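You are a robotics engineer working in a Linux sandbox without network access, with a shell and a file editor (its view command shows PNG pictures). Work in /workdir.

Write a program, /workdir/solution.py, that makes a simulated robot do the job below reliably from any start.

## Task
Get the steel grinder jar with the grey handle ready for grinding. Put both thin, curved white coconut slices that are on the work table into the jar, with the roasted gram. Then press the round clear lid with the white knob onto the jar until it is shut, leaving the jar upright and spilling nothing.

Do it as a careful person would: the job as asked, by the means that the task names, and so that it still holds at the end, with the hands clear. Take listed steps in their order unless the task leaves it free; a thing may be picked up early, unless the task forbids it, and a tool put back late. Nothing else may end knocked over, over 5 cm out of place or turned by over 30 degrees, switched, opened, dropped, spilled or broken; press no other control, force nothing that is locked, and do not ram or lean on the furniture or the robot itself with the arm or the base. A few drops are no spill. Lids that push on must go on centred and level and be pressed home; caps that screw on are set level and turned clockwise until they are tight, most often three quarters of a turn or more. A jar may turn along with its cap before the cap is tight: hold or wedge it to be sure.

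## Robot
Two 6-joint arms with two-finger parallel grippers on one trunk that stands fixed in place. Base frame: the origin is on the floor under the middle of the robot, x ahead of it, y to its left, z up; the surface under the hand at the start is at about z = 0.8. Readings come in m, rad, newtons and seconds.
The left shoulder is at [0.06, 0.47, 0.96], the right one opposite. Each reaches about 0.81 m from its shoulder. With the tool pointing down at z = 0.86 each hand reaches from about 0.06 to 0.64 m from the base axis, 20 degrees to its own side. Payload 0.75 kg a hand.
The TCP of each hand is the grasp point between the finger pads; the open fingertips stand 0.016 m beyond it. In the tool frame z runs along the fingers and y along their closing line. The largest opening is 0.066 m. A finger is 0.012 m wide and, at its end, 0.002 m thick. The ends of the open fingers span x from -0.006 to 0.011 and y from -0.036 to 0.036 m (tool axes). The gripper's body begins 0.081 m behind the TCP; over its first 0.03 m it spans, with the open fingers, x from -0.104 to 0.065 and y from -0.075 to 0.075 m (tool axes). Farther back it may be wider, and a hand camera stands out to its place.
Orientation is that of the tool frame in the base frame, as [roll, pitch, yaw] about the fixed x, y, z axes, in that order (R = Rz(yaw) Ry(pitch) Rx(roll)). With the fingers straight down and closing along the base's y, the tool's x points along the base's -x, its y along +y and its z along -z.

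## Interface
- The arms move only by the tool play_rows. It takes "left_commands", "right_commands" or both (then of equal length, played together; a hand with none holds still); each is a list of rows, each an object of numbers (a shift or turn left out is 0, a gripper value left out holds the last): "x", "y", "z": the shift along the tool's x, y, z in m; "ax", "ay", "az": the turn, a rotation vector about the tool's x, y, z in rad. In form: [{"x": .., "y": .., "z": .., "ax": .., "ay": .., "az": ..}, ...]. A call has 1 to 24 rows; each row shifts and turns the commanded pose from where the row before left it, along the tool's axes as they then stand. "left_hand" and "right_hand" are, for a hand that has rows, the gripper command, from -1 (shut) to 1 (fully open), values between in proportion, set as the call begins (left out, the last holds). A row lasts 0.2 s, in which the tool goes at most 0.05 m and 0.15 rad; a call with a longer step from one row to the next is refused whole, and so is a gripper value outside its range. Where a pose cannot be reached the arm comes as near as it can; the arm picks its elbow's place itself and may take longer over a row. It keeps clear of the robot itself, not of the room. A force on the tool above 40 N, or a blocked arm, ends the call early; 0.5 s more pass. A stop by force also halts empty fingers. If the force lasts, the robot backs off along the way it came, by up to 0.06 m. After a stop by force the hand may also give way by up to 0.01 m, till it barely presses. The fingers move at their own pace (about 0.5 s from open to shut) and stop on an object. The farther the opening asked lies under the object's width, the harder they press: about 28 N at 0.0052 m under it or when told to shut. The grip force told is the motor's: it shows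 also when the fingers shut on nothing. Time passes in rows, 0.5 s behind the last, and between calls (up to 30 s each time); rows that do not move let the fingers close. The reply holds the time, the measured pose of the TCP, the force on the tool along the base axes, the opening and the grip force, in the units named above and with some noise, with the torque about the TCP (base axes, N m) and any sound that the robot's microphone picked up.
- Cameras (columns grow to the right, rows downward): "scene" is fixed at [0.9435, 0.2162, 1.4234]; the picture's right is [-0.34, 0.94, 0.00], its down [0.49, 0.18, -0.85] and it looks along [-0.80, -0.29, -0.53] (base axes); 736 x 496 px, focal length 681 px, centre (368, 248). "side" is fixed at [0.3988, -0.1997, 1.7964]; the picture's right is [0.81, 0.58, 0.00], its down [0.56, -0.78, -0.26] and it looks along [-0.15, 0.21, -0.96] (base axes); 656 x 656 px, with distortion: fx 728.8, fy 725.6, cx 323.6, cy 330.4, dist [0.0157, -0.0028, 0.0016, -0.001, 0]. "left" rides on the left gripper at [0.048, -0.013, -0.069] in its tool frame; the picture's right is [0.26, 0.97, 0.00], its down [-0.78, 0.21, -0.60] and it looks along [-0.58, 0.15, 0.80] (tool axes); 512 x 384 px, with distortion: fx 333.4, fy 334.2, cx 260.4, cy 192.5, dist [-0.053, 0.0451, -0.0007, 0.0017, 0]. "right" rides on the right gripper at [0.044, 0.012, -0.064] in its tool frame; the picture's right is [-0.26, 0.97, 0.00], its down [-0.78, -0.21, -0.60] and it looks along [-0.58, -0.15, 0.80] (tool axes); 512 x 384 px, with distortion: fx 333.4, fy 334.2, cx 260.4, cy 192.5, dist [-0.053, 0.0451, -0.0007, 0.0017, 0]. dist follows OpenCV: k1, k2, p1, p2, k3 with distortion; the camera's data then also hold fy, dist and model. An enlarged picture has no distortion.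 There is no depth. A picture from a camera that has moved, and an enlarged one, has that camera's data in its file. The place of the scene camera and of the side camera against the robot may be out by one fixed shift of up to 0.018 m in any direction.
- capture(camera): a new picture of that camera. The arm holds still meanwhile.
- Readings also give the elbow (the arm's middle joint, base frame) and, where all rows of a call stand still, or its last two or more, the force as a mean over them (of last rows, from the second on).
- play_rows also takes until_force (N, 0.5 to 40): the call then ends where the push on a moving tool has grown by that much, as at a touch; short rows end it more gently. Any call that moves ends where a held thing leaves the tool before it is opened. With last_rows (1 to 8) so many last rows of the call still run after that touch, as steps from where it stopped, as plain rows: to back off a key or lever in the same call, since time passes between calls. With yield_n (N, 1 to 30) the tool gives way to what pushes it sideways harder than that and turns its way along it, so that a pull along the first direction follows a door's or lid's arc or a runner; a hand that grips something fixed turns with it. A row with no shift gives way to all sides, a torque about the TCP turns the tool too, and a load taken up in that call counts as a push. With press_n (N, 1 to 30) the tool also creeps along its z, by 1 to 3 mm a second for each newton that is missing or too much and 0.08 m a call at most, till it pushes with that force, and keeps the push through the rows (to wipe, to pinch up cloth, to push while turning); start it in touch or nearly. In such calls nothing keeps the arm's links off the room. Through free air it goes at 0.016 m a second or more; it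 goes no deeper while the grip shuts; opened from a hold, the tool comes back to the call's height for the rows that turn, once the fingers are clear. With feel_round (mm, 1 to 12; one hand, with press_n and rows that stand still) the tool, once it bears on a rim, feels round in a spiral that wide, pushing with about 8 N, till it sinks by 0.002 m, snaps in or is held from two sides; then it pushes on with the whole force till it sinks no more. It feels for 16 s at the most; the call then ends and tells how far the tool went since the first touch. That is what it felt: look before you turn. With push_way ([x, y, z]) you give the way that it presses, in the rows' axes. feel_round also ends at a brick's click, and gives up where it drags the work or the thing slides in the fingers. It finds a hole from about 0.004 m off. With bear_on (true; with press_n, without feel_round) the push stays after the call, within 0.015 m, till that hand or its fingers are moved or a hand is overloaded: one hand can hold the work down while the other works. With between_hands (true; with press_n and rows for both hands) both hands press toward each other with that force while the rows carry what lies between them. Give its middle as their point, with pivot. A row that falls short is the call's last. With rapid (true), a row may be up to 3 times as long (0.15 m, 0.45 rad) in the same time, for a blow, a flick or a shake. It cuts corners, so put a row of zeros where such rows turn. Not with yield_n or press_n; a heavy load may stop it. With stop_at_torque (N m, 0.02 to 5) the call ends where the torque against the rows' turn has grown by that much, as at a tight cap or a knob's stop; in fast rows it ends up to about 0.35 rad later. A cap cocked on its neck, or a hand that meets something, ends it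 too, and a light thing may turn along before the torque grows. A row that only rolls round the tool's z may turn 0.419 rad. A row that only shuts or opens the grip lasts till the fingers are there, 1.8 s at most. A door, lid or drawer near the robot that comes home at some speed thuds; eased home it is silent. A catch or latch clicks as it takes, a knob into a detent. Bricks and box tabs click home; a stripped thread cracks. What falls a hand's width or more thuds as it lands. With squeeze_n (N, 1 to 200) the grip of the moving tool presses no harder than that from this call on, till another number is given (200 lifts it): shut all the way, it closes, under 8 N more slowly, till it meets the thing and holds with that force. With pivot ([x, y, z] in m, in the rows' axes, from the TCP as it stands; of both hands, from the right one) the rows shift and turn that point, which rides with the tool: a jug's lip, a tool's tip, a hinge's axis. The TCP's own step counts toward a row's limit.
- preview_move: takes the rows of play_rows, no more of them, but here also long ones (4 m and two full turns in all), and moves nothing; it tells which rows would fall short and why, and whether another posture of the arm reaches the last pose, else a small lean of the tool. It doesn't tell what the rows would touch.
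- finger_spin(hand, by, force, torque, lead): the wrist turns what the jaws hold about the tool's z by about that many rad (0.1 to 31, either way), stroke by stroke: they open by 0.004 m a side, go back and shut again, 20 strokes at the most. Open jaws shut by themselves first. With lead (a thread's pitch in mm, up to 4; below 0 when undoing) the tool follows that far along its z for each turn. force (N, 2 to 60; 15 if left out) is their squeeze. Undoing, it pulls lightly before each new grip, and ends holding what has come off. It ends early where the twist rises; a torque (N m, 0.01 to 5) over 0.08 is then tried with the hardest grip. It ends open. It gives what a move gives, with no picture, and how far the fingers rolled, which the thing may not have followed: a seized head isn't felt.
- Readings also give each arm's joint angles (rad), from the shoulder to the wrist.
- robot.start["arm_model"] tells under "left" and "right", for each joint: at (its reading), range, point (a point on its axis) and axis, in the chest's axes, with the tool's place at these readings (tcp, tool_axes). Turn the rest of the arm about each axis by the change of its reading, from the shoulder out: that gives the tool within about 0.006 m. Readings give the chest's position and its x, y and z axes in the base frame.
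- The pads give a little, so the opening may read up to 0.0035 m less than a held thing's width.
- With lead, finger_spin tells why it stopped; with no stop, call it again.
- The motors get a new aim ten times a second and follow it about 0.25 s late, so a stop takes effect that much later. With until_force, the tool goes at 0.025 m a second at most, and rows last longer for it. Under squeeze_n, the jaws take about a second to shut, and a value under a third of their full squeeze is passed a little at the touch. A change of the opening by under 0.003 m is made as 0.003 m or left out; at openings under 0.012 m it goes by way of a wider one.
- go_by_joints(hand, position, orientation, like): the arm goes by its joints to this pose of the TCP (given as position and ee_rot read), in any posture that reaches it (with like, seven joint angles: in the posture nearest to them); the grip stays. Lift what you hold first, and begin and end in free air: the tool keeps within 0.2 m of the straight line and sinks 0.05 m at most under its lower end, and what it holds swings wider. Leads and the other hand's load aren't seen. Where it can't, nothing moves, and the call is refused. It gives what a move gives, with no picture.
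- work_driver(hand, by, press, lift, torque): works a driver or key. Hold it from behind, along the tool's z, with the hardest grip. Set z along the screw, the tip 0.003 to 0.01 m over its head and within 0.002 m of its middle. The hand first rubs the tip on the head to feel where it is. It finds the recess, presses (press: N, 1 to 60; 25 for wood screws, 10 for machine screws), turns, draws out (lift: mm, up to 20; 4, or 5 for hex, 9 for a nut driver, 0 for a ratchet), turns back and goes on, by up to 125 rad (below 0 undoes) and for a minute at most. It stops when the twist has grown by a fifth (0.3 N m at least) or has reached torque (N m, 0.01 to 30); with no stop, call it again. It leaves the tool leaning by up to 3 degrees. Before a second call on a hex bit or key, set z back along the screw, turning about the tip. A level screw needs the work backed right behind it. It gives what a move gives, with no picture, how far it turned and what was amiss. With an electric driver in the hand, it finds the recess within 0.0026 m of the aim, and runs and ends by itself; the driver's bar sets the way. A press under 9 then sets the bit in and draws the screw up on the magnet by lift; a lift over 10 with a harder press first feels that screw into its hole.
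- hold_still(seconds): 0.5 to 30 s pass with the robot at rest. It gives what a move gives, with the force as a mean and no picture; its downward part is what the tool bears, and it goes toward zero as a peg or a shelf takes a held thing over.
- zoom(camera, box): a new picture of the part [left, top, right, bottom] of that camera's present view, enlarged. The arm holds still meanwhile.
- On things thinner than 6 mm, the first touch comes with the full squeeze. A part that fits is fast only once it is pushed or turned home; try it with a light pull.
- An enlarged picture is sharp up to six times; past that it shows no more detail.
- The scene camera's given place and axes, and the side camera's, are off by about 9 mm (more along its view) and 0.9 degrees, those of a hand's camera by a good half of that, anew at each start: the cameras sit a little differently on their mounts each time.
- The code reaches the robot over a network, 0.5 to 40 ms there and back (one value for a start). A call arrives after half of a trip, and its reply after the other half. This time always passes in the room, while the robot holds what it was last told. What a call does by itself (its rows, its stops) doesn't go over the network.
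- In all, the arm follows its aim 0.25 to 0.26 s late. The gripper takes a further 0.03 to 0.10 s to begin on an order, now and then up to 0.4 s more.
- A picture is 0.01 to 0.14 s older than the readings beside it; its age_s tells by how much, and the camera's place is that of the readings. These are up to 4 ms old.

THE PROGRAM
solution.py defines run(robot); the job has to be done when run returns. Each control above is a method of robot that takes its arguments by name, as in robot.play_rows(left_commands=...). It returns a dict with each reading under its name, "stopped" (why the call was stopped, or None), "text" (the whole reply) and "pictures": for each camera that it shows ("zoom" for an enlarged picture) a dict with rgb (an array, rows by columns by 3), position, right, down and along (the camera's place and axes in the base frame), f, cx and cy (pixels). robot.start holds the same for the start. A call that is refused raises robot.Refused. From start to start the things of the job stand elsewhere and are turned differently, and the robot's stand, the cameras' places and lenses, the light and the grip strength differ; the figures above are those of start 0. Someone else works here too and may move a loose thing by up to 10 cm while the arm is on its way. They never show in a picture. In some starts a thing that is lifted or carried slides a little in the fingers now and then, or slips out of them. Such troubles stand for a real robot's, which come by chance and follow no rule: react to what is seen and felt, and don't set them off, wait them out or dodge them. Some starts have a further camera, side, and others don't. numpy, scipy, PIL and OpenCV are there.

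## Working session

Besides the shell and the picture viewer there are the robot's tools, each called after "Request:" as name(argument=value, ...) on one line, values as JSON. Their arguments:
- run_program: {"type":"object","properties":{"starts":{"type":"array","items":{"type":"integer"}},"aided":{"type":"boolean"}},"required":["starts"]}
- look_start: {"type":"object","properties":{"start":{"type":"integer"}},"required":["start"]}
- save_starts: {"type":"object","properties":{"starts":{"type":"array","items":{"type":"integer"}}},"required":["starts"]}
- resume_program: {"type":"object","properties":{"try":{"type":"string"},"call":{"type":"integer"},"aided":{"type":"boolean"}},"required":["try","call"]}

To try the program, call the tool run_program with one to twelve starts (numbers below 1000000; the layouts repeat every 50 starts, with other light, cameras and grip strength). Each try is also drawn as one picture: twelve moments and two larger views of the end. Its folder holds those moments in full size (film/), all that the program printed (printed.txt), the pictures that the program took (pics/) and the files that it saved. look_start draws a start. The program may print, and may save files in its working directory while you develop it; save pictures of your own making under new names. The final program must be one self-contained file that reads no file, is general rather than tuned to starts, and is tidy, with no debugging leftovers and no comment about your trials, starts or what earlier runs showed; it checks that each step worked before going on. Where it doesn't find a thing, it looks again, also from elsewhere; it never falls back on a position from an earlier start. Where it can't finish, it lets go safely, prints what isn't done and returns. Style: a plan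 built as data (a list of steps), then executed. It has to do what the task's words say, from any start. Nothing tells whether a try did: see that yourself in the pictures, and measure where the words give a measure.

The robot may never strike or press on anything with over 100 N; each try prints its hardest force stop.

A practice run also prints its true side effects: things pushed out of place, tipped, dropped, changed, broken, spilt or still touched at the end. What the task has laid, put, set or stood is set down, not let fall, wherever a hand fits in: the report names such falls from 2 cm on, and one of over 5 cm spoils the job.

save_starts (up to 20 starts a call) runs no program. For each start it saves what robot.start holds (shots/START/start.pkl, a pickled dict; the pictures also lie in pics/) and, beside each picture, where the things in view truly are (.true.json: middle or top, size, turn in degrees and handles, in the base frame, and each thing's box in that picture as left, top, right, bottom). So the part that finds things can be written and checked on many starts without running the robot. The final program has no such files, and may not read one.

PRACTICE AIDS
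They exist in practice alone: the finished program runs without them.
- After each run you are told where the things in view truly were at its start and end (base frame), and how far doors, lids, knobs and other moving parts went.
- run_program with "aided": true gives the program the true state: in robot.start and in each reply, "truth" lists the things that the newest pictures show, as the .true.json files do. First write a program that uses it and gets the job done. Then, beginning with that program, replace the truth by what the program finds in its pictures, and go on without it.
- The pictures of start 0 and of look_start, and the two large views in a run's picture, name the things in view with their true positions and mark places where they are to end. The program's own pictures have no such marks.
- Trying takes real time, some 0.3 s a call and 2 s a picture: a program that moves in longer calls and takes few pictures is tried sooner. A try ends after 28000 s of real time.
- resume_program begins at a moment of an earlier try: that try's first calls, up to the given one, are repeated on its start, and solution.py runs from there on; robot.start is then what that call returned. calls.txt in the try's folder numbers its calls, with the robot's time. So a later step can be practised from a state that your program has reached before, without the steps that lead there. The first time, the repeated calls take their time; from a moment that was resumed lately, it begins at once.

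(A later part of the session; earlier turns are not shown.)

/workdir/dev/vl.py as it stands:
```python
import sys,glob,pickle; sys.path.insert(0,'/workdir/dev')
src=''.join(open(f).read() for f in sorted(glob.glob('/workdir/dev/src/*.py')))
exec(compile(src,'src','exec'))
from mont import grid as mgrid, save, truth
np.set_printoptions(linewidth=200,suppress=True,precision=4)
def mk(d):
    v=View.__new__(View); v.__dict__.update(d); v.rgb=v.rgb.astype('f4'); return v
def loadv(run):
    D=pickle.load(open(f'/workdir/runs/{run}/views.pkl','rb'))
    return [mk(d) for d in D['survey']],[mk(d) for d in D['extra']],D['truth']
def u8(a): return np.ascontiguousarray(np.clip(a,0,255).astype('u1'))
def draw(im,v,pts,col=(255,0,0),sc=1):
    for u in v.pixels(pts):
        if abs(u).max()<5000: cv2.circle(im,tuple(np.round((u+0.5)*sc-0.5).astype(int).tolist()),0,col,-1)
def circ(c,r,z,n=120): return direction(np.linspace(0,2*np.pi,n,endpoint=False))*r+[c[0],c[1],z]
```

```bash
cd /workdir; cat dev/src/4*; cat dev/src/5*
```

```text
# ------------------------------------------------------------------------------- calibration

def find_mount(arm, views):
    """Shifts the camera's mount so that the open fingertips lie where the pictures show them."""
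    grey = cv2.resize(np.mean([view.rgb.mean(-1) for view in views], 0), None, fx=4, fy=4)
    dark, light = np.percentile(grey, 10), np.percentile(grey[:len(grey) // 2], 30)
    mask = cv2.morphologyEx((grey < 0.55 * dark + 0.45 * light).astype(np.uint8), cv2.MORPH_OPEN, np.ones((5, 5)))
    labels, count = ndimage.label(mask)
    fingers = np.argsort(np.bincount(labels.ravel())[1:])[-2:] + 1
    if count < 2:
        raise Trouble(f"the {arm.name} camera does not show its fingers")
    blobs = [(np.argwhere(labels == label)[:, ::-1] + 0.5) / 4 - 0.5 for label in fingers]
    blobs.sort(key=lambda blob: blob[:, 0].mean())
    rays, corners = [], []
    for side, blob in zip((-1, 1), blobs):
        tip = blob[np.argmax(blob @ [-side * 0.6, -0.8])]
        ray = arm.mount[:3, :3] @ views[0].rays(tip[None])[0]
        rays.append(np.cross(np.eye(3), ray / np.linalg.norm(ray)))
        corners.append(rays[-1] @ [FINGER_SECTIONS[0][2], side * views[0].opening / 2, FINGERTIP[2]])
    position = np.linalg.lstsq(np.vstack(rays), np.concatenate(corners), rcond=None)[0]
    if np.linalg.norm(position - arm.told_mount[:3, 3]) > 0.03:
        raise Trouble(f"the {arm.name} camera does not show its fingertips")
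    arm.mount = frame(arm.mount[:3, :3], position)


@dataclass
class Grain:
    """The marks in the table's grain that one picture shows."""
    rays: np.ndarray
    looks: np.ndarray

    @classmethod
    def of(cls, view):
        grid = Grid.around(view.pose[:2, 3] + 0.6 * view.pose[:2, 2] * (view.pose[2, 3] - TABLE),
                           min(0.35, 1.3 * (view.pose[2, 3] - TABLE)), 0.001)
        rgb, seen = view.from_above(grid, TABLE)
        grey = rgb.mean(-1)
        level = masked_blur(grey, seen, 10)
        detail = np.clip(128 + 250 * seen * (grey - level) / (level + 10), 0, 255).astype(np.uint8)
        sift = cv2.SIFT_create(2000, contrastThreshold=0.02)
        marks = sift.detect(detail, cv2.erode(seen.astype(np.uint8), np.ones((9, 9))))
        marks = list({mark.pt: mark for mark in marks}.values())
        if not marks:
            return cls(np.zeros((0, 3)), np.zeros((0, 128), np.float32))
        for mark in marks:
            mark.angle = 0.0
        marks, looks = sift.compute(detail, marks)
        spots = grid.xy([np.array(mark.pt) - 0.25 for mark in marks])
        return cls(view.rays(view.pixels(np.c_[spots, np.full(len(spots), TABLE)])), looks)


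def on_table(camera, rays):
    """Where rays meet the table, and how that changes with a shift and a turn of the camera."""
    rays = rays @ camera[:3, :3].T
    reach = rays * ((TABLE - camera[2, 3]) / rays[:, 2:])
    slide = np.eye(3)[:2] - (rays[:, :2] / rays[:, 2:])[:, :, None] * UP
    swing = np.cross(np.eye(3), reach[:, None, :]).transpose(0, 2, 1)
    return camera[:2, 3] + reach[:, :2], np.concatenate([slide, slide @ swing], 2)


def match_grain(spots, looks, other_spots, other_looks, radius):
    """The index pairs of marks that look alike and lie within `radius` of each other."""
    if min(len(spots), len(other_spots)) < 12:
        return np.zeros((2, 0), int)
    near = cKDTree(spots).sparse_distance_matrix(cKDTree(other_spots), radius, output_type="ndarray")
    likeness = np.zeros((len(spots), len(other_spots)), np.float32)
    likeness[near["i"], near["j"]] = (looks @ other_looks.T)[near["i"], near["j"]] / 512 ** 2
    first = np.flatnonzero(likeness.max(1) > 0.85)
    second = likeness[first].argmax(1)
    if len(first) < 12:
        return np.zeros((2, 0), int)
    agree = cv2.findHomography(spots[first] * 1000, other_spots[second] * 1000, cv2.RANSAC, 1.5)[1].ravel() > 0
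    return np.array([first, second])[:, agree & (agree.sum() >= 20)]


class TableMap:
    """The table's grain, by which the arms are calibrated and later pictures are placed."""

    WOBBLE = np.repeat([0.001, 0.0015], 3)      # of a single picture about the arm's model
    NOISE = 0.0006

    def __init__(self, shots):
        """Fits the errors of the arms so that all `shots`, (arm, view) each, agree on the grain."""
        grains = [Grain.of(view) for _, view in shots]
        spots = [on_table(view.pose, grain.rays)[0] for (_, view), grain in zip(shots, grains)]
        links = []
        for i in range(len(shots)):
            for j in range(i):
                pairs = match_grain(spots[i], grains[i].looks, spots[j], grains[j].looks, 0.08)
                pairs = pairs[:, ::pairs.shape[1] // 80 + 1]
                if pairs.size:
                    links.append(((i, grains[i].rays[pairs[0]]), (j, grains[j].rays[pairs[1]])))
        self.adjust(shots, links)
        self.spots = np.vstack([on_table(view.pose, grain.rays)[0] for (_, view), grain in zip(shots, grains)])
        self.looks = np.vstack([grain.looks for grain in grains])
        shared = np.vstack([on_table(shots[i][1].pose, rays)[0] for (i, rays), _ in links])
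        self.near_edge = np.percentile(shared[:, 0], 0.5)

    def adjust(self, shots, links):
        arms = list(dict.fromkeys(arm for arm, _ in shots))
        each = len(Arm.ERROR_SPREAD)
        spread = np.r_[np.tile(Arm.ERROR_SPREAD, len(arms)), np.tile(self.WOBBLE, len(shots))]
        values = np.zeros(len(spread))
        for tolerance in (100, 30, 10, 4, 2, 2, 2, None):
            slopes = []
            for index, (arm, view) in enumerate(shots):
                own = each * arms.index(arm) + np.arange(each)
                wobble = each * len(arms) + 6 * index + np.arange(6)
                arm.errors = values[own]
                arm.locate(view)
                slope = np.zeros((6, len(values)))
                for column, errors in zip(own, arm.errors + 1e-5 * np.eye(each)):
                    camera = arm.modelled(view.joints, errors) @ arm.camera_mount(errors)
                    slope[:, column] = gap(view.pose, camera) / 1e-5
                slope[:, wobble] = np.eye(6)
                slopes.append(slope)
                self.shift(view, values[wobble])
            if tolerance is None:
                break
            normal, pull = np.diag(spread ** -2), -values / spread ** 2
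            for (i, rays), (j, other_rays) in links:
                here, by_here = on_table(shots[i][1].pose, rays)
                there, by_there = on_table(shots[j][1].pose, other_rays)
                miss = (here - there) / self.NOISE
                weight = np.repeat(1 / (1 + (miss ** 2).sum(1) / tolerance ** 2), 2)
                local = np.concatenate([by_here, -by_there], 2).reshape(-1, 12) / self.NOISE
                both = np.vstack([slopes[i], slopes[j]])
                normal += both.T @ (local.T * weight @ local) @ both
                pull -= both.T @ (local.T @ (weight * miss.ravel()))
            values = values + np.linalg.solve(normal, pull)

    @staticmethod
    def shift(view, change):
        motion = nudge(change, view.pose[:3, 3].copy())
        view.pose, view.hand = motion @ view.pose, motion @ view.hand

    def settle(self, view):
        """Moves a new picture the little that makes it fit the grain; tells whether it could."""
        grain = Grain.of(view)
        spots = on_table(view.pose, grain.rays)[0]
        if len(spots) < 12:
            return False
        near = np.flatnonzero(cKDTree(spots).query(self.spots, distance_upper_bound=0.01)[0] < 0.01)
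        first, second = match_grain(spots, grain.looks, self.spots[near], self.looks[near], 0.01)
        if not len(first):
            return False
        noise = self.NOISE * max(1.0, np.sqrt(len(first) / 80))

        def misses(change):
            camera = nudge(change, view.pose[:3, 3]) @ view.pose
            miss = on_table(camera, grain.rays[first])[0] - self.spots[near[second]]
            return np.r_[miss.ravel() / noise, change / (1.5 * self.WOBBLE)]

        self.shift(view, least_squares(misses, np.zeros(6), x_scale=self.WOBBLE).x)
        return True


# ---------------------------------------------------------------------------- finding things

def whiteness(rgb):
    return np.log(rgb[..., 1] + rgb[..., 2] + 20)


def blueness(rgb):
    return np.log((rgb[..., 2] + 12) / (rgb[..., 0] + 12))


@dataclass(frozen=True)
class Band:
    """A level ring on a round thing that stands out from what lies on both sides of it."""
    radius: float
    height: float       # over the thing's foot
    width: float
    shade: object       # what it has more of than its surroundings
    contrast: float     # the least that counts


JAR_RIM = Band(0.0565, 0.1022, 0.004, blueness, 0.08)
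LID_RING = Band(0.0541, 0.0087, 0.0096, whiteness, 0.12)


def search_band(views, band, grid, foot=TABLE):
    """The best place on the grid for a band's middle, and the share of its edges that show there."""
    pad = int((band.radius + band.width) / grid.step) + 2
    wide = Grid(tuple(np.add(grid.box, np.array([-1, -1, 1, 1]) * pad * grid.step)), grid.step)
    votes = np.zeros((3,) + wide.size[::-1], np.float32)
    for view in views:
        rgb, seen = view.from_above(wide, foot + band.height)
        shade = cv2.GaussianBlur(band.shade(rgb), (0, 0), 0.7)
        slope = np.array(np.gradient(shade)[::-1])
        votes[:2] += seen * slope / (np.hypot(*slope) + band.contrast / 5)
        votes[2] += seen
    offsets = np.stack(np.meshgrid(*[np.arange(-pad, pad + 1) * grid.step] * 2))
    radii = np.hypot(*offsets) + 1e-9
    inner, outer = (np.exp(-((radii - band.radius - side * band.width / 2) / grid.step) ** 2) for side in (-1, 1))
    total = (inner + outer).sum()
    agree = sum(cv2.filter2D(votes[axis], -1, (inner - outer) * offsets[axis] / radii / total) for axis in (0, 1))
    shown = cv2.filter2D(votes[2], -1, (inner + outer) / total)
    score = (agree / np.maximum(shown + 0.1, min(0.5 * len(views), 1.5)))[pad:-pad, pad:-pad]
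    best = np.unravel_index(score.argmax(), score.shape)
    return grid.xy(best[::-1]), float(score[best])


def trace_band(view, band, pose, span):
    """The rays to the middle line of a band, looked for within `span` of where `pose` puts it."""
    step = 0.0002
    half = round(band.width / 2 / step)
    flank = min(half, 10)
    reach = round(span / step) + half + flank
    outward = direction(np.linspace(0, 2 * np.pi, 180, endpoint=False))
    radii = band.radius + step * np.arange(-reach, reach + 1)
    pixels = view.pixels(place(pose, outward[:, None] * radii[:, None] + UP * band.height)).astype(np.float32)
    shade = band.shade(cv2.remap(cv2.GaussianBlur(view.rgb, (0, 0), 0.7), pixels, None, cv2.INTER_LINEAR))
    clear = cv2.remap(view.clear, pixels, None, cv2.INTER_NEAREST).all(1)
    shade = ndimage.uniform_filter1d(shade, 3, 0, mode="wrap")
    rise = ndimage.correlate1d(shade, np.r_[-np.ones(flank), 0, np.ones(flank)] / flank, 1)
    up, down = rise[:, flank:-flank - 2 * half], -rise[:, flank + 2 * half:-flank]
    best = np.sqrt(np.maximum(up, 0) * np.maximum(down, 0)).argmax(1)
    rows = np.arange(len(best))
    good = clear & (np.minimum(up, down)[rows, best] > band.contrast) & (best > 0) & (best < up.shape[1] - 1)
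    return view.rays(pixels[rows, best + half + flank][good]) @ view.pose[:3, :3].T


def off_circle(eye, rays, pose, radius, height):
    """How far outside a circle of a thing the rays pass."""
    eye, rays = place(np.linalg.inv(pose), eye), rays @ pose[:3, :3]
    return np.linalg.norm(eye[:2] + rays[:, :2] * (height - eye[2]) / rays[:, 2:], axis=1) - radius


def fit_band(views, band, pose, free=2, spans=(0.005, 0.002)):
    """The pose of a band's thing, refined from `pose`; None if it isn't there.

    Of x, y, z and the two tilts, the first `free` may change.
    """
    scale = np.array([0.001, 0.001, 0.001, 0.02, 0.02])[:free]
    for span in spans:
        traces = [(view.pose[:3, 3], trace_band(view, band, pose, span)) for view in views]
        if sum(len(rays) for _, rays in traces) < 45:
            return None

        def moved(change):
            return nudge(np.r_[change, np.zeros(6 - free)], pose[:3, 3]) @ pose

        def misses(change):
            return np.concatenate([off_circle(eye, rays, moved(change), band.radius, band.height)
                                   for eye, rays in traces] + [0.00002 * change / scale])

        fit = least_squares(misses, np.zeros(free), loss="cauchy", f_scale=0.0004, x_scale=scale)
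        pose = moved(fit.x)
    return pose if (np.abs(fit.fun[:-free]) < 0.0008).sum() >= 45 else None


def find_standing(views, band, grid, foot=TABLE, free=2):
    centre, score = search_band(views, band, grid, foot)
    return fit_band(views, band, frame(position=[*centre, foot]), free) if score > 0.2 else None


def cylinder(*sections):
    """Corner points round the z axis, from (radius, height) pairs."""
    outward = direction(np.linspace(0, 2 * np.pi, 24, endpoint=False))
    return np.vstack([outward * radius + UP * height for radius, height in sections])


def box(xs, ys, zs):
    return np.array([(x, y, z) for x in xs for y in ys for z in zs])


GRAM = TABLE + 0.054        # the top of the gram in the jar
SPINDLE = TABLE + 0.063     # the top of the spindle in its middle
JAR_TOP = 0.104             # over the jar's foot
SEAT = 0.0995               # of the lid's foot over the jar's, before it is pressed home
JAR_BODY = cylinder((0.066, 0.0), (0.066, 0.014), (0.059, JAR_TOP))
JAR_HANDLE = box((0.05, 0.124), (-0.014, 0.014), (0.0, 0.113))
LID_BODY = cylinder((0.06, 0.0), (0.06, 0.01), (0.016, 0.047))


def find_jar(views, grid):
    """The pose of the jar's foot, with x toward its handle, or None."""
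    jar = find_standing(views, JAR_RIM, grid)
    if jar is None:
        return None
    angles = np.radians(np.arange(0, 360, 2))
    top = direction(angles)[:, None] * np.linspace(0.066, 0.1, 12)[:, None] + jar[:3, 3] + UP * 0.111
    pale, count = np.zeros(len(angles)), np.zeros(len(angles))
    for view in views:
        pixels = view.pixels(top).astype(np.float32)
        clear = cv2.remap(view.clear, pixels, None, cv2.INTER_NEAREST)
        rgb = cv2.remap(view.rgb, pixels, None, cv2.INTER_LINEAR)
        table = view.rgb[view.clear > 0]
        grey = np.minimum(blueness(rgb) - np.median(blueness(table)), whiteness(rgb) - np.median(whiteness(table)))
        pale += (np.clip(grey, -0.1, 0.2) * clear).mean(1)
        count += clear.mean(1)
    pale = ndimage.gaussian_filter1d(pale / (count + 0.2), 2, mode="wrap")
    return frame(turn(UP * angles[pale.argmax()]), jar[:3, 3])


def paleness(views, grid, hidden):
    """How much paler than its surroundings each place of the table is, where two views or more show it.

    Views with glare on a place count less.
    """
    total, weights, count = np.zeros((3,) + grid.size[::-1])
    for view in views:
        clear = view.clear
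        for body in hidden:
            clear = clear & view.without(body, 0.006)
        rgb, seen = view.from_above(grid, TABLE + 0.004, clear)
        if seen.any():
            shade = cv2.GaussianBlur(whiteness(rgb), (0, 0), 0.0008 / grid.step)
            shade = np.where(seen, shade, masked_blur(shade, seen, 0.008 / grid.step))
            coarse = cv2.resize(shade, None, fx=grid.step / 0.003, fy=grid.step / 0.003, interpolation=cv2.INTER_AREA)
            around = cv2.resize(ndimage.median_filter(coarse, 13), grid.size)
            weight = seen * np.exp(-3 * (around - np.median(around[seen])).clip(-0.5, 1.5))
            total, weights, count = total + weight * (shade - around), weights + weight, count + seen
    return (count > 1) * total / np.maximum(weights, 1e-6)


@dataclass
class Slice:
    """A coconut slice on the table, as an arc."""
    centre: np.ndarray
    radius: float
    facing: float       # the angle from the arc's centre to its middle
    length: float
    width: float
    merit: float

    @classmethod
    def through(cls, spots, merit):
        """The arc that fits these spots best."""
        mean = spots.mean(0)
        along, across = np.linalg.svd(spots - mean, full_matrices=False)[2]
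        bend = np.polyfit((spots - mean) @ along, (spots - mean) @ across, 2)[0]

        def misses(centre):
            radii = np.linalg.norm(spots - centre, axis=1)
            return radii - radii.mean()

        centre = least_squares(misses, mean + 0.03 * np.sign(bend) * across, x_scale=0.01, max_nfev=30).x
        arms = (spots - centre) @ [1, 1j]
        facing, radius = np.angle(arms.mean()), np.abs(arms).mean()
        angles = np.angle(arms * np.exp(-1j * facing))
        length, width = np.sqrt(12) * radius * angles.std(), np.sqrt(12) * np.abs(arms).std()
        return cls(centre, radius, facing, length, width, merit)

    def at(self, way):
        """The point so far along the arc from its middle."""
        return np.r_[self.centre, TABLE] + self.radius * direction(self.facing + way / self.radius)

    @property
    def shaped(self):
        return 0.012 < self.radius < 0.1 and 0.036 < self.length < 0.064 and 0.004 < self.width < 0.012

    @property
    def middle(self):
        return self.at(0.0)

    @property
    def line(self):
        return np.array([self.at(way) for way in np.linspace(-0.5, 0.5, 13) * self.length])

    @property
    def outline(self):
        """Points along its outer edge."""
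        return self.line + (self.line - np.r_[self.centre, TABLE]) * 0.004 / self.radius


def blobs(mask, grid, least, most):
    """The connected parts of a mask whose area lies between these limits."""
    count, labels, stats, _ = cv2.connectedComponentsWithStats(
        cv2.morphologyEx(mask.astype(np.uint8), cv2.MORPH_OPEN, np.ones((3, 3))))
    return [np.nonzero(labels == label) for label in range(1, count)
            if least < stats[label, cv2.CC_STAT_AREA] * grid.step ** 2 < most]


def two_arcs(spots, merit):
    """The two arcs that best fit the spots of two slices which touch or cross."""
    bearings = np.angle((spots - spots.mean(0)) @ [1, 1j])
    least, best = np.inf, []
    for angle, fold in product(np.linspace(0, np.pi, 6, endpoint=False), (1, 2)):
        first = np.sin(fold * bearings + angle) > 0
        for _ in range(6):
            if not 0.2 < first.mean() < 0.8:
                break
            arcs = [Slice.through(spots[part], merit) for part in (first, ~first)]
            distances = np.array([cKDTree(arc.line[:, :2]).query(spots)[0] for arc in arcs])
            first = distances[0] < distances[1]
            if all(arc.shaped for arc in arcs) and (miss := np.mean(distances.min(0) ** 2)) < least:
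                least, best = miss, arcs
    return best


def merit_of(pale, blob, level, step):
    """How clearly a blob that is paler than `level` stands out, ends sharply and has calm surroundings."""
    own = np.zeros(pale.shape, bool)
    own[blob] = True
    distance, to_others = (cv2.distanceTransform((~mask).astype(np.uint8), cv2.DIST_L2, 3) * step
                           for mask in (own, (pale > level) & ~ndimage.binary_dilation(own)))
    unrest = np.median(np.abs(pale[(distance > 0.005) & (distance < 0.018)]))
    runs_on = np.percentile(np.where(to_others > 0.002, pale, 0)[(distance > 0.003) & (distance < 0.005)], 97)
    return float(np.median(pale[blob]) - 3 * unrest - runs_on / 2)


def find_slices(pale, grid, both):
    """The pale, thin, curved things in a map of paleness, the likeliest first.

    If `both` slices are looked for and none lies by itself, a blob may be the two together.
    """
    found, heaps = [], []
    for level in (0.35, 0.25, 0.5):
        for blob in blobs(pale > level, grid, 200e-6, 1100e-6):
            spots, merit = grid.xy(np.transpose(blob[::-1])), merit_of(pale, blob, level, grid.step)
            arc, area = Slice.through(spots, merit), len(spots) * grid.step ** 2
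            if merit > 0.17 and all(apart(arc.middle, old.middle) > 0.008 for old in found):
                if arc.shaped and area > 0.75 * arc.length * arc.width:
                    found.append(arc)
                elif area > 480e-6:
                    heaps.append((spots, merit))
    if both and heaps and not found:
        found = two_arcs(*max(heaps, key=lambda heap: heap[1]))
    return sorted(found, key=lambda arc: -arc.merit)


def shows_slice(view, arc):
    """Whether a picture from close by still shows something pale where a slice was."""
    pixels = view.pixels(arc.line[2:-2] + UP * 0.004).astype(np.float32)
    clear = cv2.remap(view.clear, pixels[None], None, cv2.INTER_NEAREST)[0] > 0
    shade = whiteness(cv2.remap(view.rgb, pixels[None], None, cv2.INTER_LINEAR))[0]
    table = np.percentile(whiteness(view.rgb[view.clear > 0]), 30)
    return not clear.any() or np.percentile(shade[clear], 25) > table + 0.25


def slices_in_jar(view, jar):
    """How many slices lie on the gram."""
    grid = Grid.around(jar[:2, 3], 0.056, 0.0005)
    rgb, seen = view.from_above(grid, GRAM + 0.004)
    offsets = grid.points() - jar[:2, 3]
    radii = np.linalg.norm(offsets, axis=-1)
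    seen &= (radii < 0.048) & (radii > 0.009)
    shade = cv2.GaussianBlur(blueness(rgb) + 0.3 * whiteness(rgb), (0, 0), 1.5)
    slope = least_squares(lambda plane: (shade - offsets @ plane[:2] - plane[2])[seen][::7], np.zeros(3),
                          loss="soft_l1", f_scale=0.05).x
    shade = np.where(seen, shade - offsets @ slope[:2] - slope[2], 0).astype(np.float32)
    bars = np.zeros_like(shade)
    for angle in np.linspace(0, np.pi, 12, endpoint=False):
        end = np.round(14 * direction(angle)[:2]).astype(int)
        bar = cv2.line(np.zeros((33, 33), np.uint8), (16 - end).tolist(), (16 + end).tolist(), 1, 3)
        bars = np.maximum(bars, cv2.morphologyEx(shade, cv2.MORPH_OPEN, bar))
    return sum(1 + (len(part[0]) * grid.step ** 2 > 560e-6) for part in blobs(bars > 0.17, grid, 100e-6, 1.0))
```

```bash
cd /workdir; cat dev/src/6*; cat /tmp/t2.py
```

```text
# ------------------------------------------------------------------------ choosing hand poses

PITCHES = np.radians([0, -10, 10, -20, 20, -30, 30])
HEADINGS = np.radians(np.arange(0, 360, 15))
NO_POINTS = np.zeros((0, 3))
PUSH_OPENING = 0.012
LID_OPENING = 0.055
KNOB = np.array([0.0, 0.0, 0.045])      # where the TCP grips the lid, from the lid's foot
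ROOM = 0.006                            # the least that the hand keeps from the things
TRUNK = (0.152, 0.93)                   # the x of the front of the robot's body, and the z of its top
CLIMB = 0.145                           # how far from the jar's middle a slice is raised to the rim
GATE = 0.07                             # and where it begins to cross it


@dataclass(frozen=True)
class Option:
    """A pose of the hand for some purpose; the more awkward, the more it costs."""
    cost: float
    pose: np.ndarray
    pitch: float = 0.0
    opening: float = OPEN
    way: tuple = ()         # further poses that the hand has to pass


@dataclass(frozen=True)
class Load:
    """A thing in the fingers."""
    pitch: float
    width: float
    foot: np.ndarray        # the point that it stands on, in the tool frame
    points: np.ndarray      # its outline, in the tool frame


@lru_cache
def hand_surface(opening):
    """Points all over the fingers, the camera and the gripper's body."""
    sections = [finger_corners(side, opening).reshape(-1, 4, 3) for side in (-1, 1)]
    fingers = [np.linspace(finger[:-1], finger[1:], 6).reshape(-1, 3) for finger in sections]
    parts = [box(np.linspace(back, front, 8), np.linspace(-half, half, round(half / 0.005)), (z, z - 0.015, z - 0.03))
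             for back, front, half, z in HAND_PARTS]
    return np.vstack(fingers + parts)


def clearance(points, jar, lid=None):
    """The least distance from these points to the jar, the lid and the robot's body."""
    def over(sideways, upward):
        return np.hypot(np.maximum(sideways, 0), np.maximum(upward, 0)).min()

    x, y, z = place(np.linalg.inv(jar), points).T
    radius = np.hypot(x, y)
    least = min(over(np.abs(radius - 0.056) - 0.004, z - JAR_TOP), over(radius - 0.066, z - 0.04),
                over(np.maximum(np.abs(x - 0.089) - 0.036, np.abs(y) - 0.016), z - 0.113),
                over(points[:, 0] - TRUNK[0], points[:, 2] - TRUNK[1]))
    if lid is not None:
        x, y, z = place(np.linalg.inv(lid), points).T
        least = min(least, over(np.hypot(x, y) - 0.06, z - 0.02), over(np.hypot(x, y) - 0.016, z - 0.047))
    return least


def fingertips_at(spot, heading, pitch):
    """The hand's pose with its fingertips round a spot of the table, and their lower edge on it."""
    return hand_pose(spot + UP * 0.005 * abs(np.sin(pitch)), heading, pitch, point=FINGERTIP)


def slice_grasps(arc):
    """Grasps on both ends of a slice. It is so thin that only nearly upright fingers can lift it."""
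    spot = (arc.line[0] + arc.line[-1]) / 2 + 0.003 * direction(arc.facing)
    for pitch, flip in product(np.radians([0, 10]), (np.pi, 0.0)):
        yield Option(12 * pitch + 0.5 * (flip == 0), fingertips_at(spot, arc.facing + flip, pitch), pitch)


def slice_pushes(arc, shift, cost):
    """Strokes of the fingertips along the table that push a slice by about `shift`."""
    ahead, angle, middle = shift / np.linalg.norm(shift), np.arctan2(shift[1], shift[0]), arc.line.mean(0)
    behind = ahead * (((arc.line - middle) @ ahead).min() - 0.016)
    for heading, pitch in product(angle + HEADINGS[::2], PITCHES):
        pose = fingertips_at(middle + behind, heading, pitch)
        askew = abs(np.sin(heading - angle)) + np.sin(arc.facing - angle) ** 2
        way = tuple(shifted(pose, share * (shift + 0.01 * ahead)) for share in np.linspace(0, 1, 9)[1:])
        yield Option(cost + 2 * abs(pitch) + 1.5 * askew, pose, pitch, PUSH_OPENING, way)


def over_the_rim(jar, pose, load, distance):
    """The pose shifted so that a slice is just over the rim's height, its back outward, so far from the middle."""
    tips = [finger_corners(side, load.width)[:4] for side in (-1, 1)]
    lowest = place(pose, np.vstack([load.points] + tips))[:, 2].min()
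    outward = pose[:3, 0] * [1, 1, 0] * np.sign(np.mean(load.points[:, 0]) - load.points[0, 0])
    shift = (jar[:3, 3] - place(pose, FINGERTIP)) * [1, 1, 0] + distance * outward / np.linalg.norm(outward)
    return shifted(pose, shift + UP * (TABLE + JAR_TOP + 0.005 - lowest))


def slice_drops(jar, load):
    """Poses that hold a slice just over the gram and the spindle, the fingers in the middle of the jar's mouth."""
    for heading, pitch, roll in product(HEADINGS, PITCHES, np.radians([0, -10, 10, -20, 20])):
        pose = hand_pose(jar[:3, 3] + UP * JAR_TOP, heading, pitch, roll, (-0.001, 0.0, -0.017))
        way = tuple(shifted(over_the_rim(jar, pose, load, distance), UP * 0.002) for distance in (CLIMB, GATE))
        down = SPINDLE + 0.004 - place(pose, load.points)[:, 2].min()
        for height in (0.0, 0.003, 0.006, 0.01):
            cost = 4 * abs(pitch) + 5 * abs(roll) + 350 * height
            yield Option(cost, shifted(pose, UP * (down + height)), pitch, round(load.width + 0.006, 3), way)


def way_in(jar, drop, load):
    """Poses that lead a slice over the jar's rim and under it again as soon as may be, lest it fall far."""
    body = np.vstack([hand_surface(round(load.width, 3)), load.points])
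    for distance in np.arange(0.035, 0.0, -0.003):
        inside = over_the_rim(jar, drop, load, distance)
        dipped = shifted(inside, -UP * 0.009)
        if clearance(place(dipped, body), jar) > ROOM / 2:
            break
    return [inside, dipped, shifted(drop, UP * 0.01)]


def knob_grasps(lid, pitches):
    """Grasps on the knob of a lid at this pose; leaning toward the camera spoils its view."""
    for heading, pitch in product(HEADINGS, pitches):
        pose = lid @ hand_pose(KNOB, heading, pitch, point=(0.002, 0.0, 0.0))
        yield Option(3 * abs(pitch) + 10 * max(pitch, 0), pose, pitch, LID_OPENING)


def viewpoints(target, distance, slant, pitch):
    """Poses from which the hand's camera sees a target at this distance and slant from above."""
    for heading in HEADINGS:
        eye = target + distance * (UP * np.cos(slant) - direction(heading) * np.sin(slant))
        yield Option(distance * 10 + slant * 5, hand_pose(eye, heading, pitch, point=CAMERA), pitch)


def cheapest(arm, options, jar, lid=None, load=NO_POINTS):
    """The cheapest option that an arm can come down to clear of jar and lid, or None."""
    twist, ranked = arm.twist(arm.pose), []
    for option in options:
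        poses = option.pose, *option.way[:1], *option.way[-1:]
        stretch = max(np.linalg.norm(arm.wrist(pose) + UP * 0.02) for pose in poses)
        if stretch < WRIST_REACH - 0.003 and all(abs(arm.twist(pose)) < 2.9 for pose in poses):
            strain = 40 * max(stretch - 0.565, 0) + 0.2 * abs(arm.twist(option.pose) - twist)
            ranked.append(replace(option, cost=option.cost + strain))
    best = None
    for option in sorted(ranked, key=lambda option: option.cost):
        if best and option.cost >= best.cost:
            break
        body = np.vstack([hand_surface(option.opening), load])
        if all(clearance(place(pose, body), jar, lid) > ROOM for pose in (option.pose, *option.way)):
            way = arm.way_up(option.pose)
            room = clearance(np.vstack([place(pose, body) for pose in way]), jar, lid)
            cost = option.cost + 400 * max(0.013 - room, 0)
            if room > ROOM and (not best or cost < best.cost):
                if all(arm.joints_for(pose) is not None for pose in (way[0], way[-1], *option.way)):
                    best = replace(option, cost=cost)
    return best
exec(open('dev/vl.py').read())
from mont import load
import time,types
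from multiprocessing import Pool
class R: pass
def mkjob(i):
    r=R(); r.start=load(i); job=Job(r); T=truth(i)
    g=lambda n:[t for t in T if t['name']==n]
    if not (g('jar spindle') and g('grinder jar') and g('grinder jar lid')): return None,None
    c=np.array(g('jar spindle')[0]['centre']); h=np.array(g('grinder jar')[0]['handles'][0])
    job.jar=frame(turn(UP*np.arctan2(*(h-c)[1::-1])),[*c[:2],TABLE]); job.lid=frame(position=[*g('grinder jar lid')[0]['centre'][:2],TABLE])
    job.table=types.SimpleNamespace(near_edge=0.215 if job.lid[0,3]<0.415 else 0.265)
    return job,g
def mkarc(c,f,tight):
    R0,L,sag=(0.0185,0.047,0.007) if tight else (0.039,0.056,0.005)
    m=np.array(c[:2])+sag*direction(f)[:2]
    return Slice(m-R0*direction(f)[:2],R0,f,L,0.008,0.7)
class Stop(Exception): pass
def plan(job,arc):
    def drops(arm, grasp):
        outline = place(np.linalg.inv(grasp.pose), arc.outline)
        return job.drops(arm, arc.middle, Load(grasp.pitch, 0.05, FINGERTIP, outline))
    arm,gr=job.choose_pick(list(slice_grasps(arc)),drops,job.lid)
    if arm is None:
        def stop(arm,push,arc): raise Stop(arm,push)
        job.come_to_slice=stop
        try: job.push_slice(arc)
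        except Stop as e: return 'push',e.args[0],e.args[1],None
        except Trouble: return 'none',None,None,None
    outline = place(np.linalg.inv(gr.pose), arc.outline); ld=Load(gr.pitch,0.042 if arc.radius<0.03 else 0.05,FINGERTIP,outline)
    d=cheapest(arm,job.drops(arm,arc.middle,ld),job.jar,job.lid,outline)
    return 'pick',arm,gr,(d,ld)
def say(job,arc,res):
    k,arm,gr,x=res
    if k=='none': return 'NONE'
    if k=='push': return 'PUSH %s p%d %s'%(arm.name[0],round(np.degrees(gr.pitch)),((gr.way[-1]-gr.pose)[:2,3]*1e3).round())
    d,ld=x
    if d is None: return '%s HANDOVER'%arm.name[0]
    w=way_in(job.jar,d.pose,ld); top=place(d.way[0],FINGERTIP)-job.jar[:3,3]
    way = np.linspace(gr.pose[:3, 3], d.way[0][:3, 3], 20) * [1, 1, 0] + UP * (TABLE + 0.05)
    return '%s p%d->p%d r%d h%.0f in%.0f az%d d%.0f %s c%.0f'%(arm.name[0],np.degrees(gr.pitch),round(np.degrees(d.pitch)),round(np.degrees(np.arcsin(d.pose[2,1]))),1e3*(place(d.pose,ld.points)[:,2].mean()-GRAM),
       1e3*apart(place(w[0],FINGERTIP),job.jar[:3,3]),np.degrees(np.arctan2(top[1],top[0])),1e3*apart(arc.middle,top+job.jar[:3,3]),'low' if clearance(way,job.jar,job.lid)>0.05+np.abs(ld.points[:,:2]).max() else 'HIGH',d.cost)
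def work(i):
    job,g=mkjob(i)
    if job is None: return '%d missing'%i
    out=[]; t0=time.time()
    for t in g('coconut slice'):
        arc=mkarc(t['centre'],np.radians(t['yaw'])+np.pi/2,t['size'][0]<0.047)
        out.append(say(job,arc,plan(job,arc)))
    return '%d jar %s e%.3f | '%(i,job.jar[:2,3].round(2),job.table.near_edge)+' | '.join(out)+' %.0fs'%(time.time()-t0)
if __name__=='__main__':
    cv2.setNumThreads(1)
    with Pool(2) as p:
        for l in p.imap(work,range(30)): print(l,flush=True)
```

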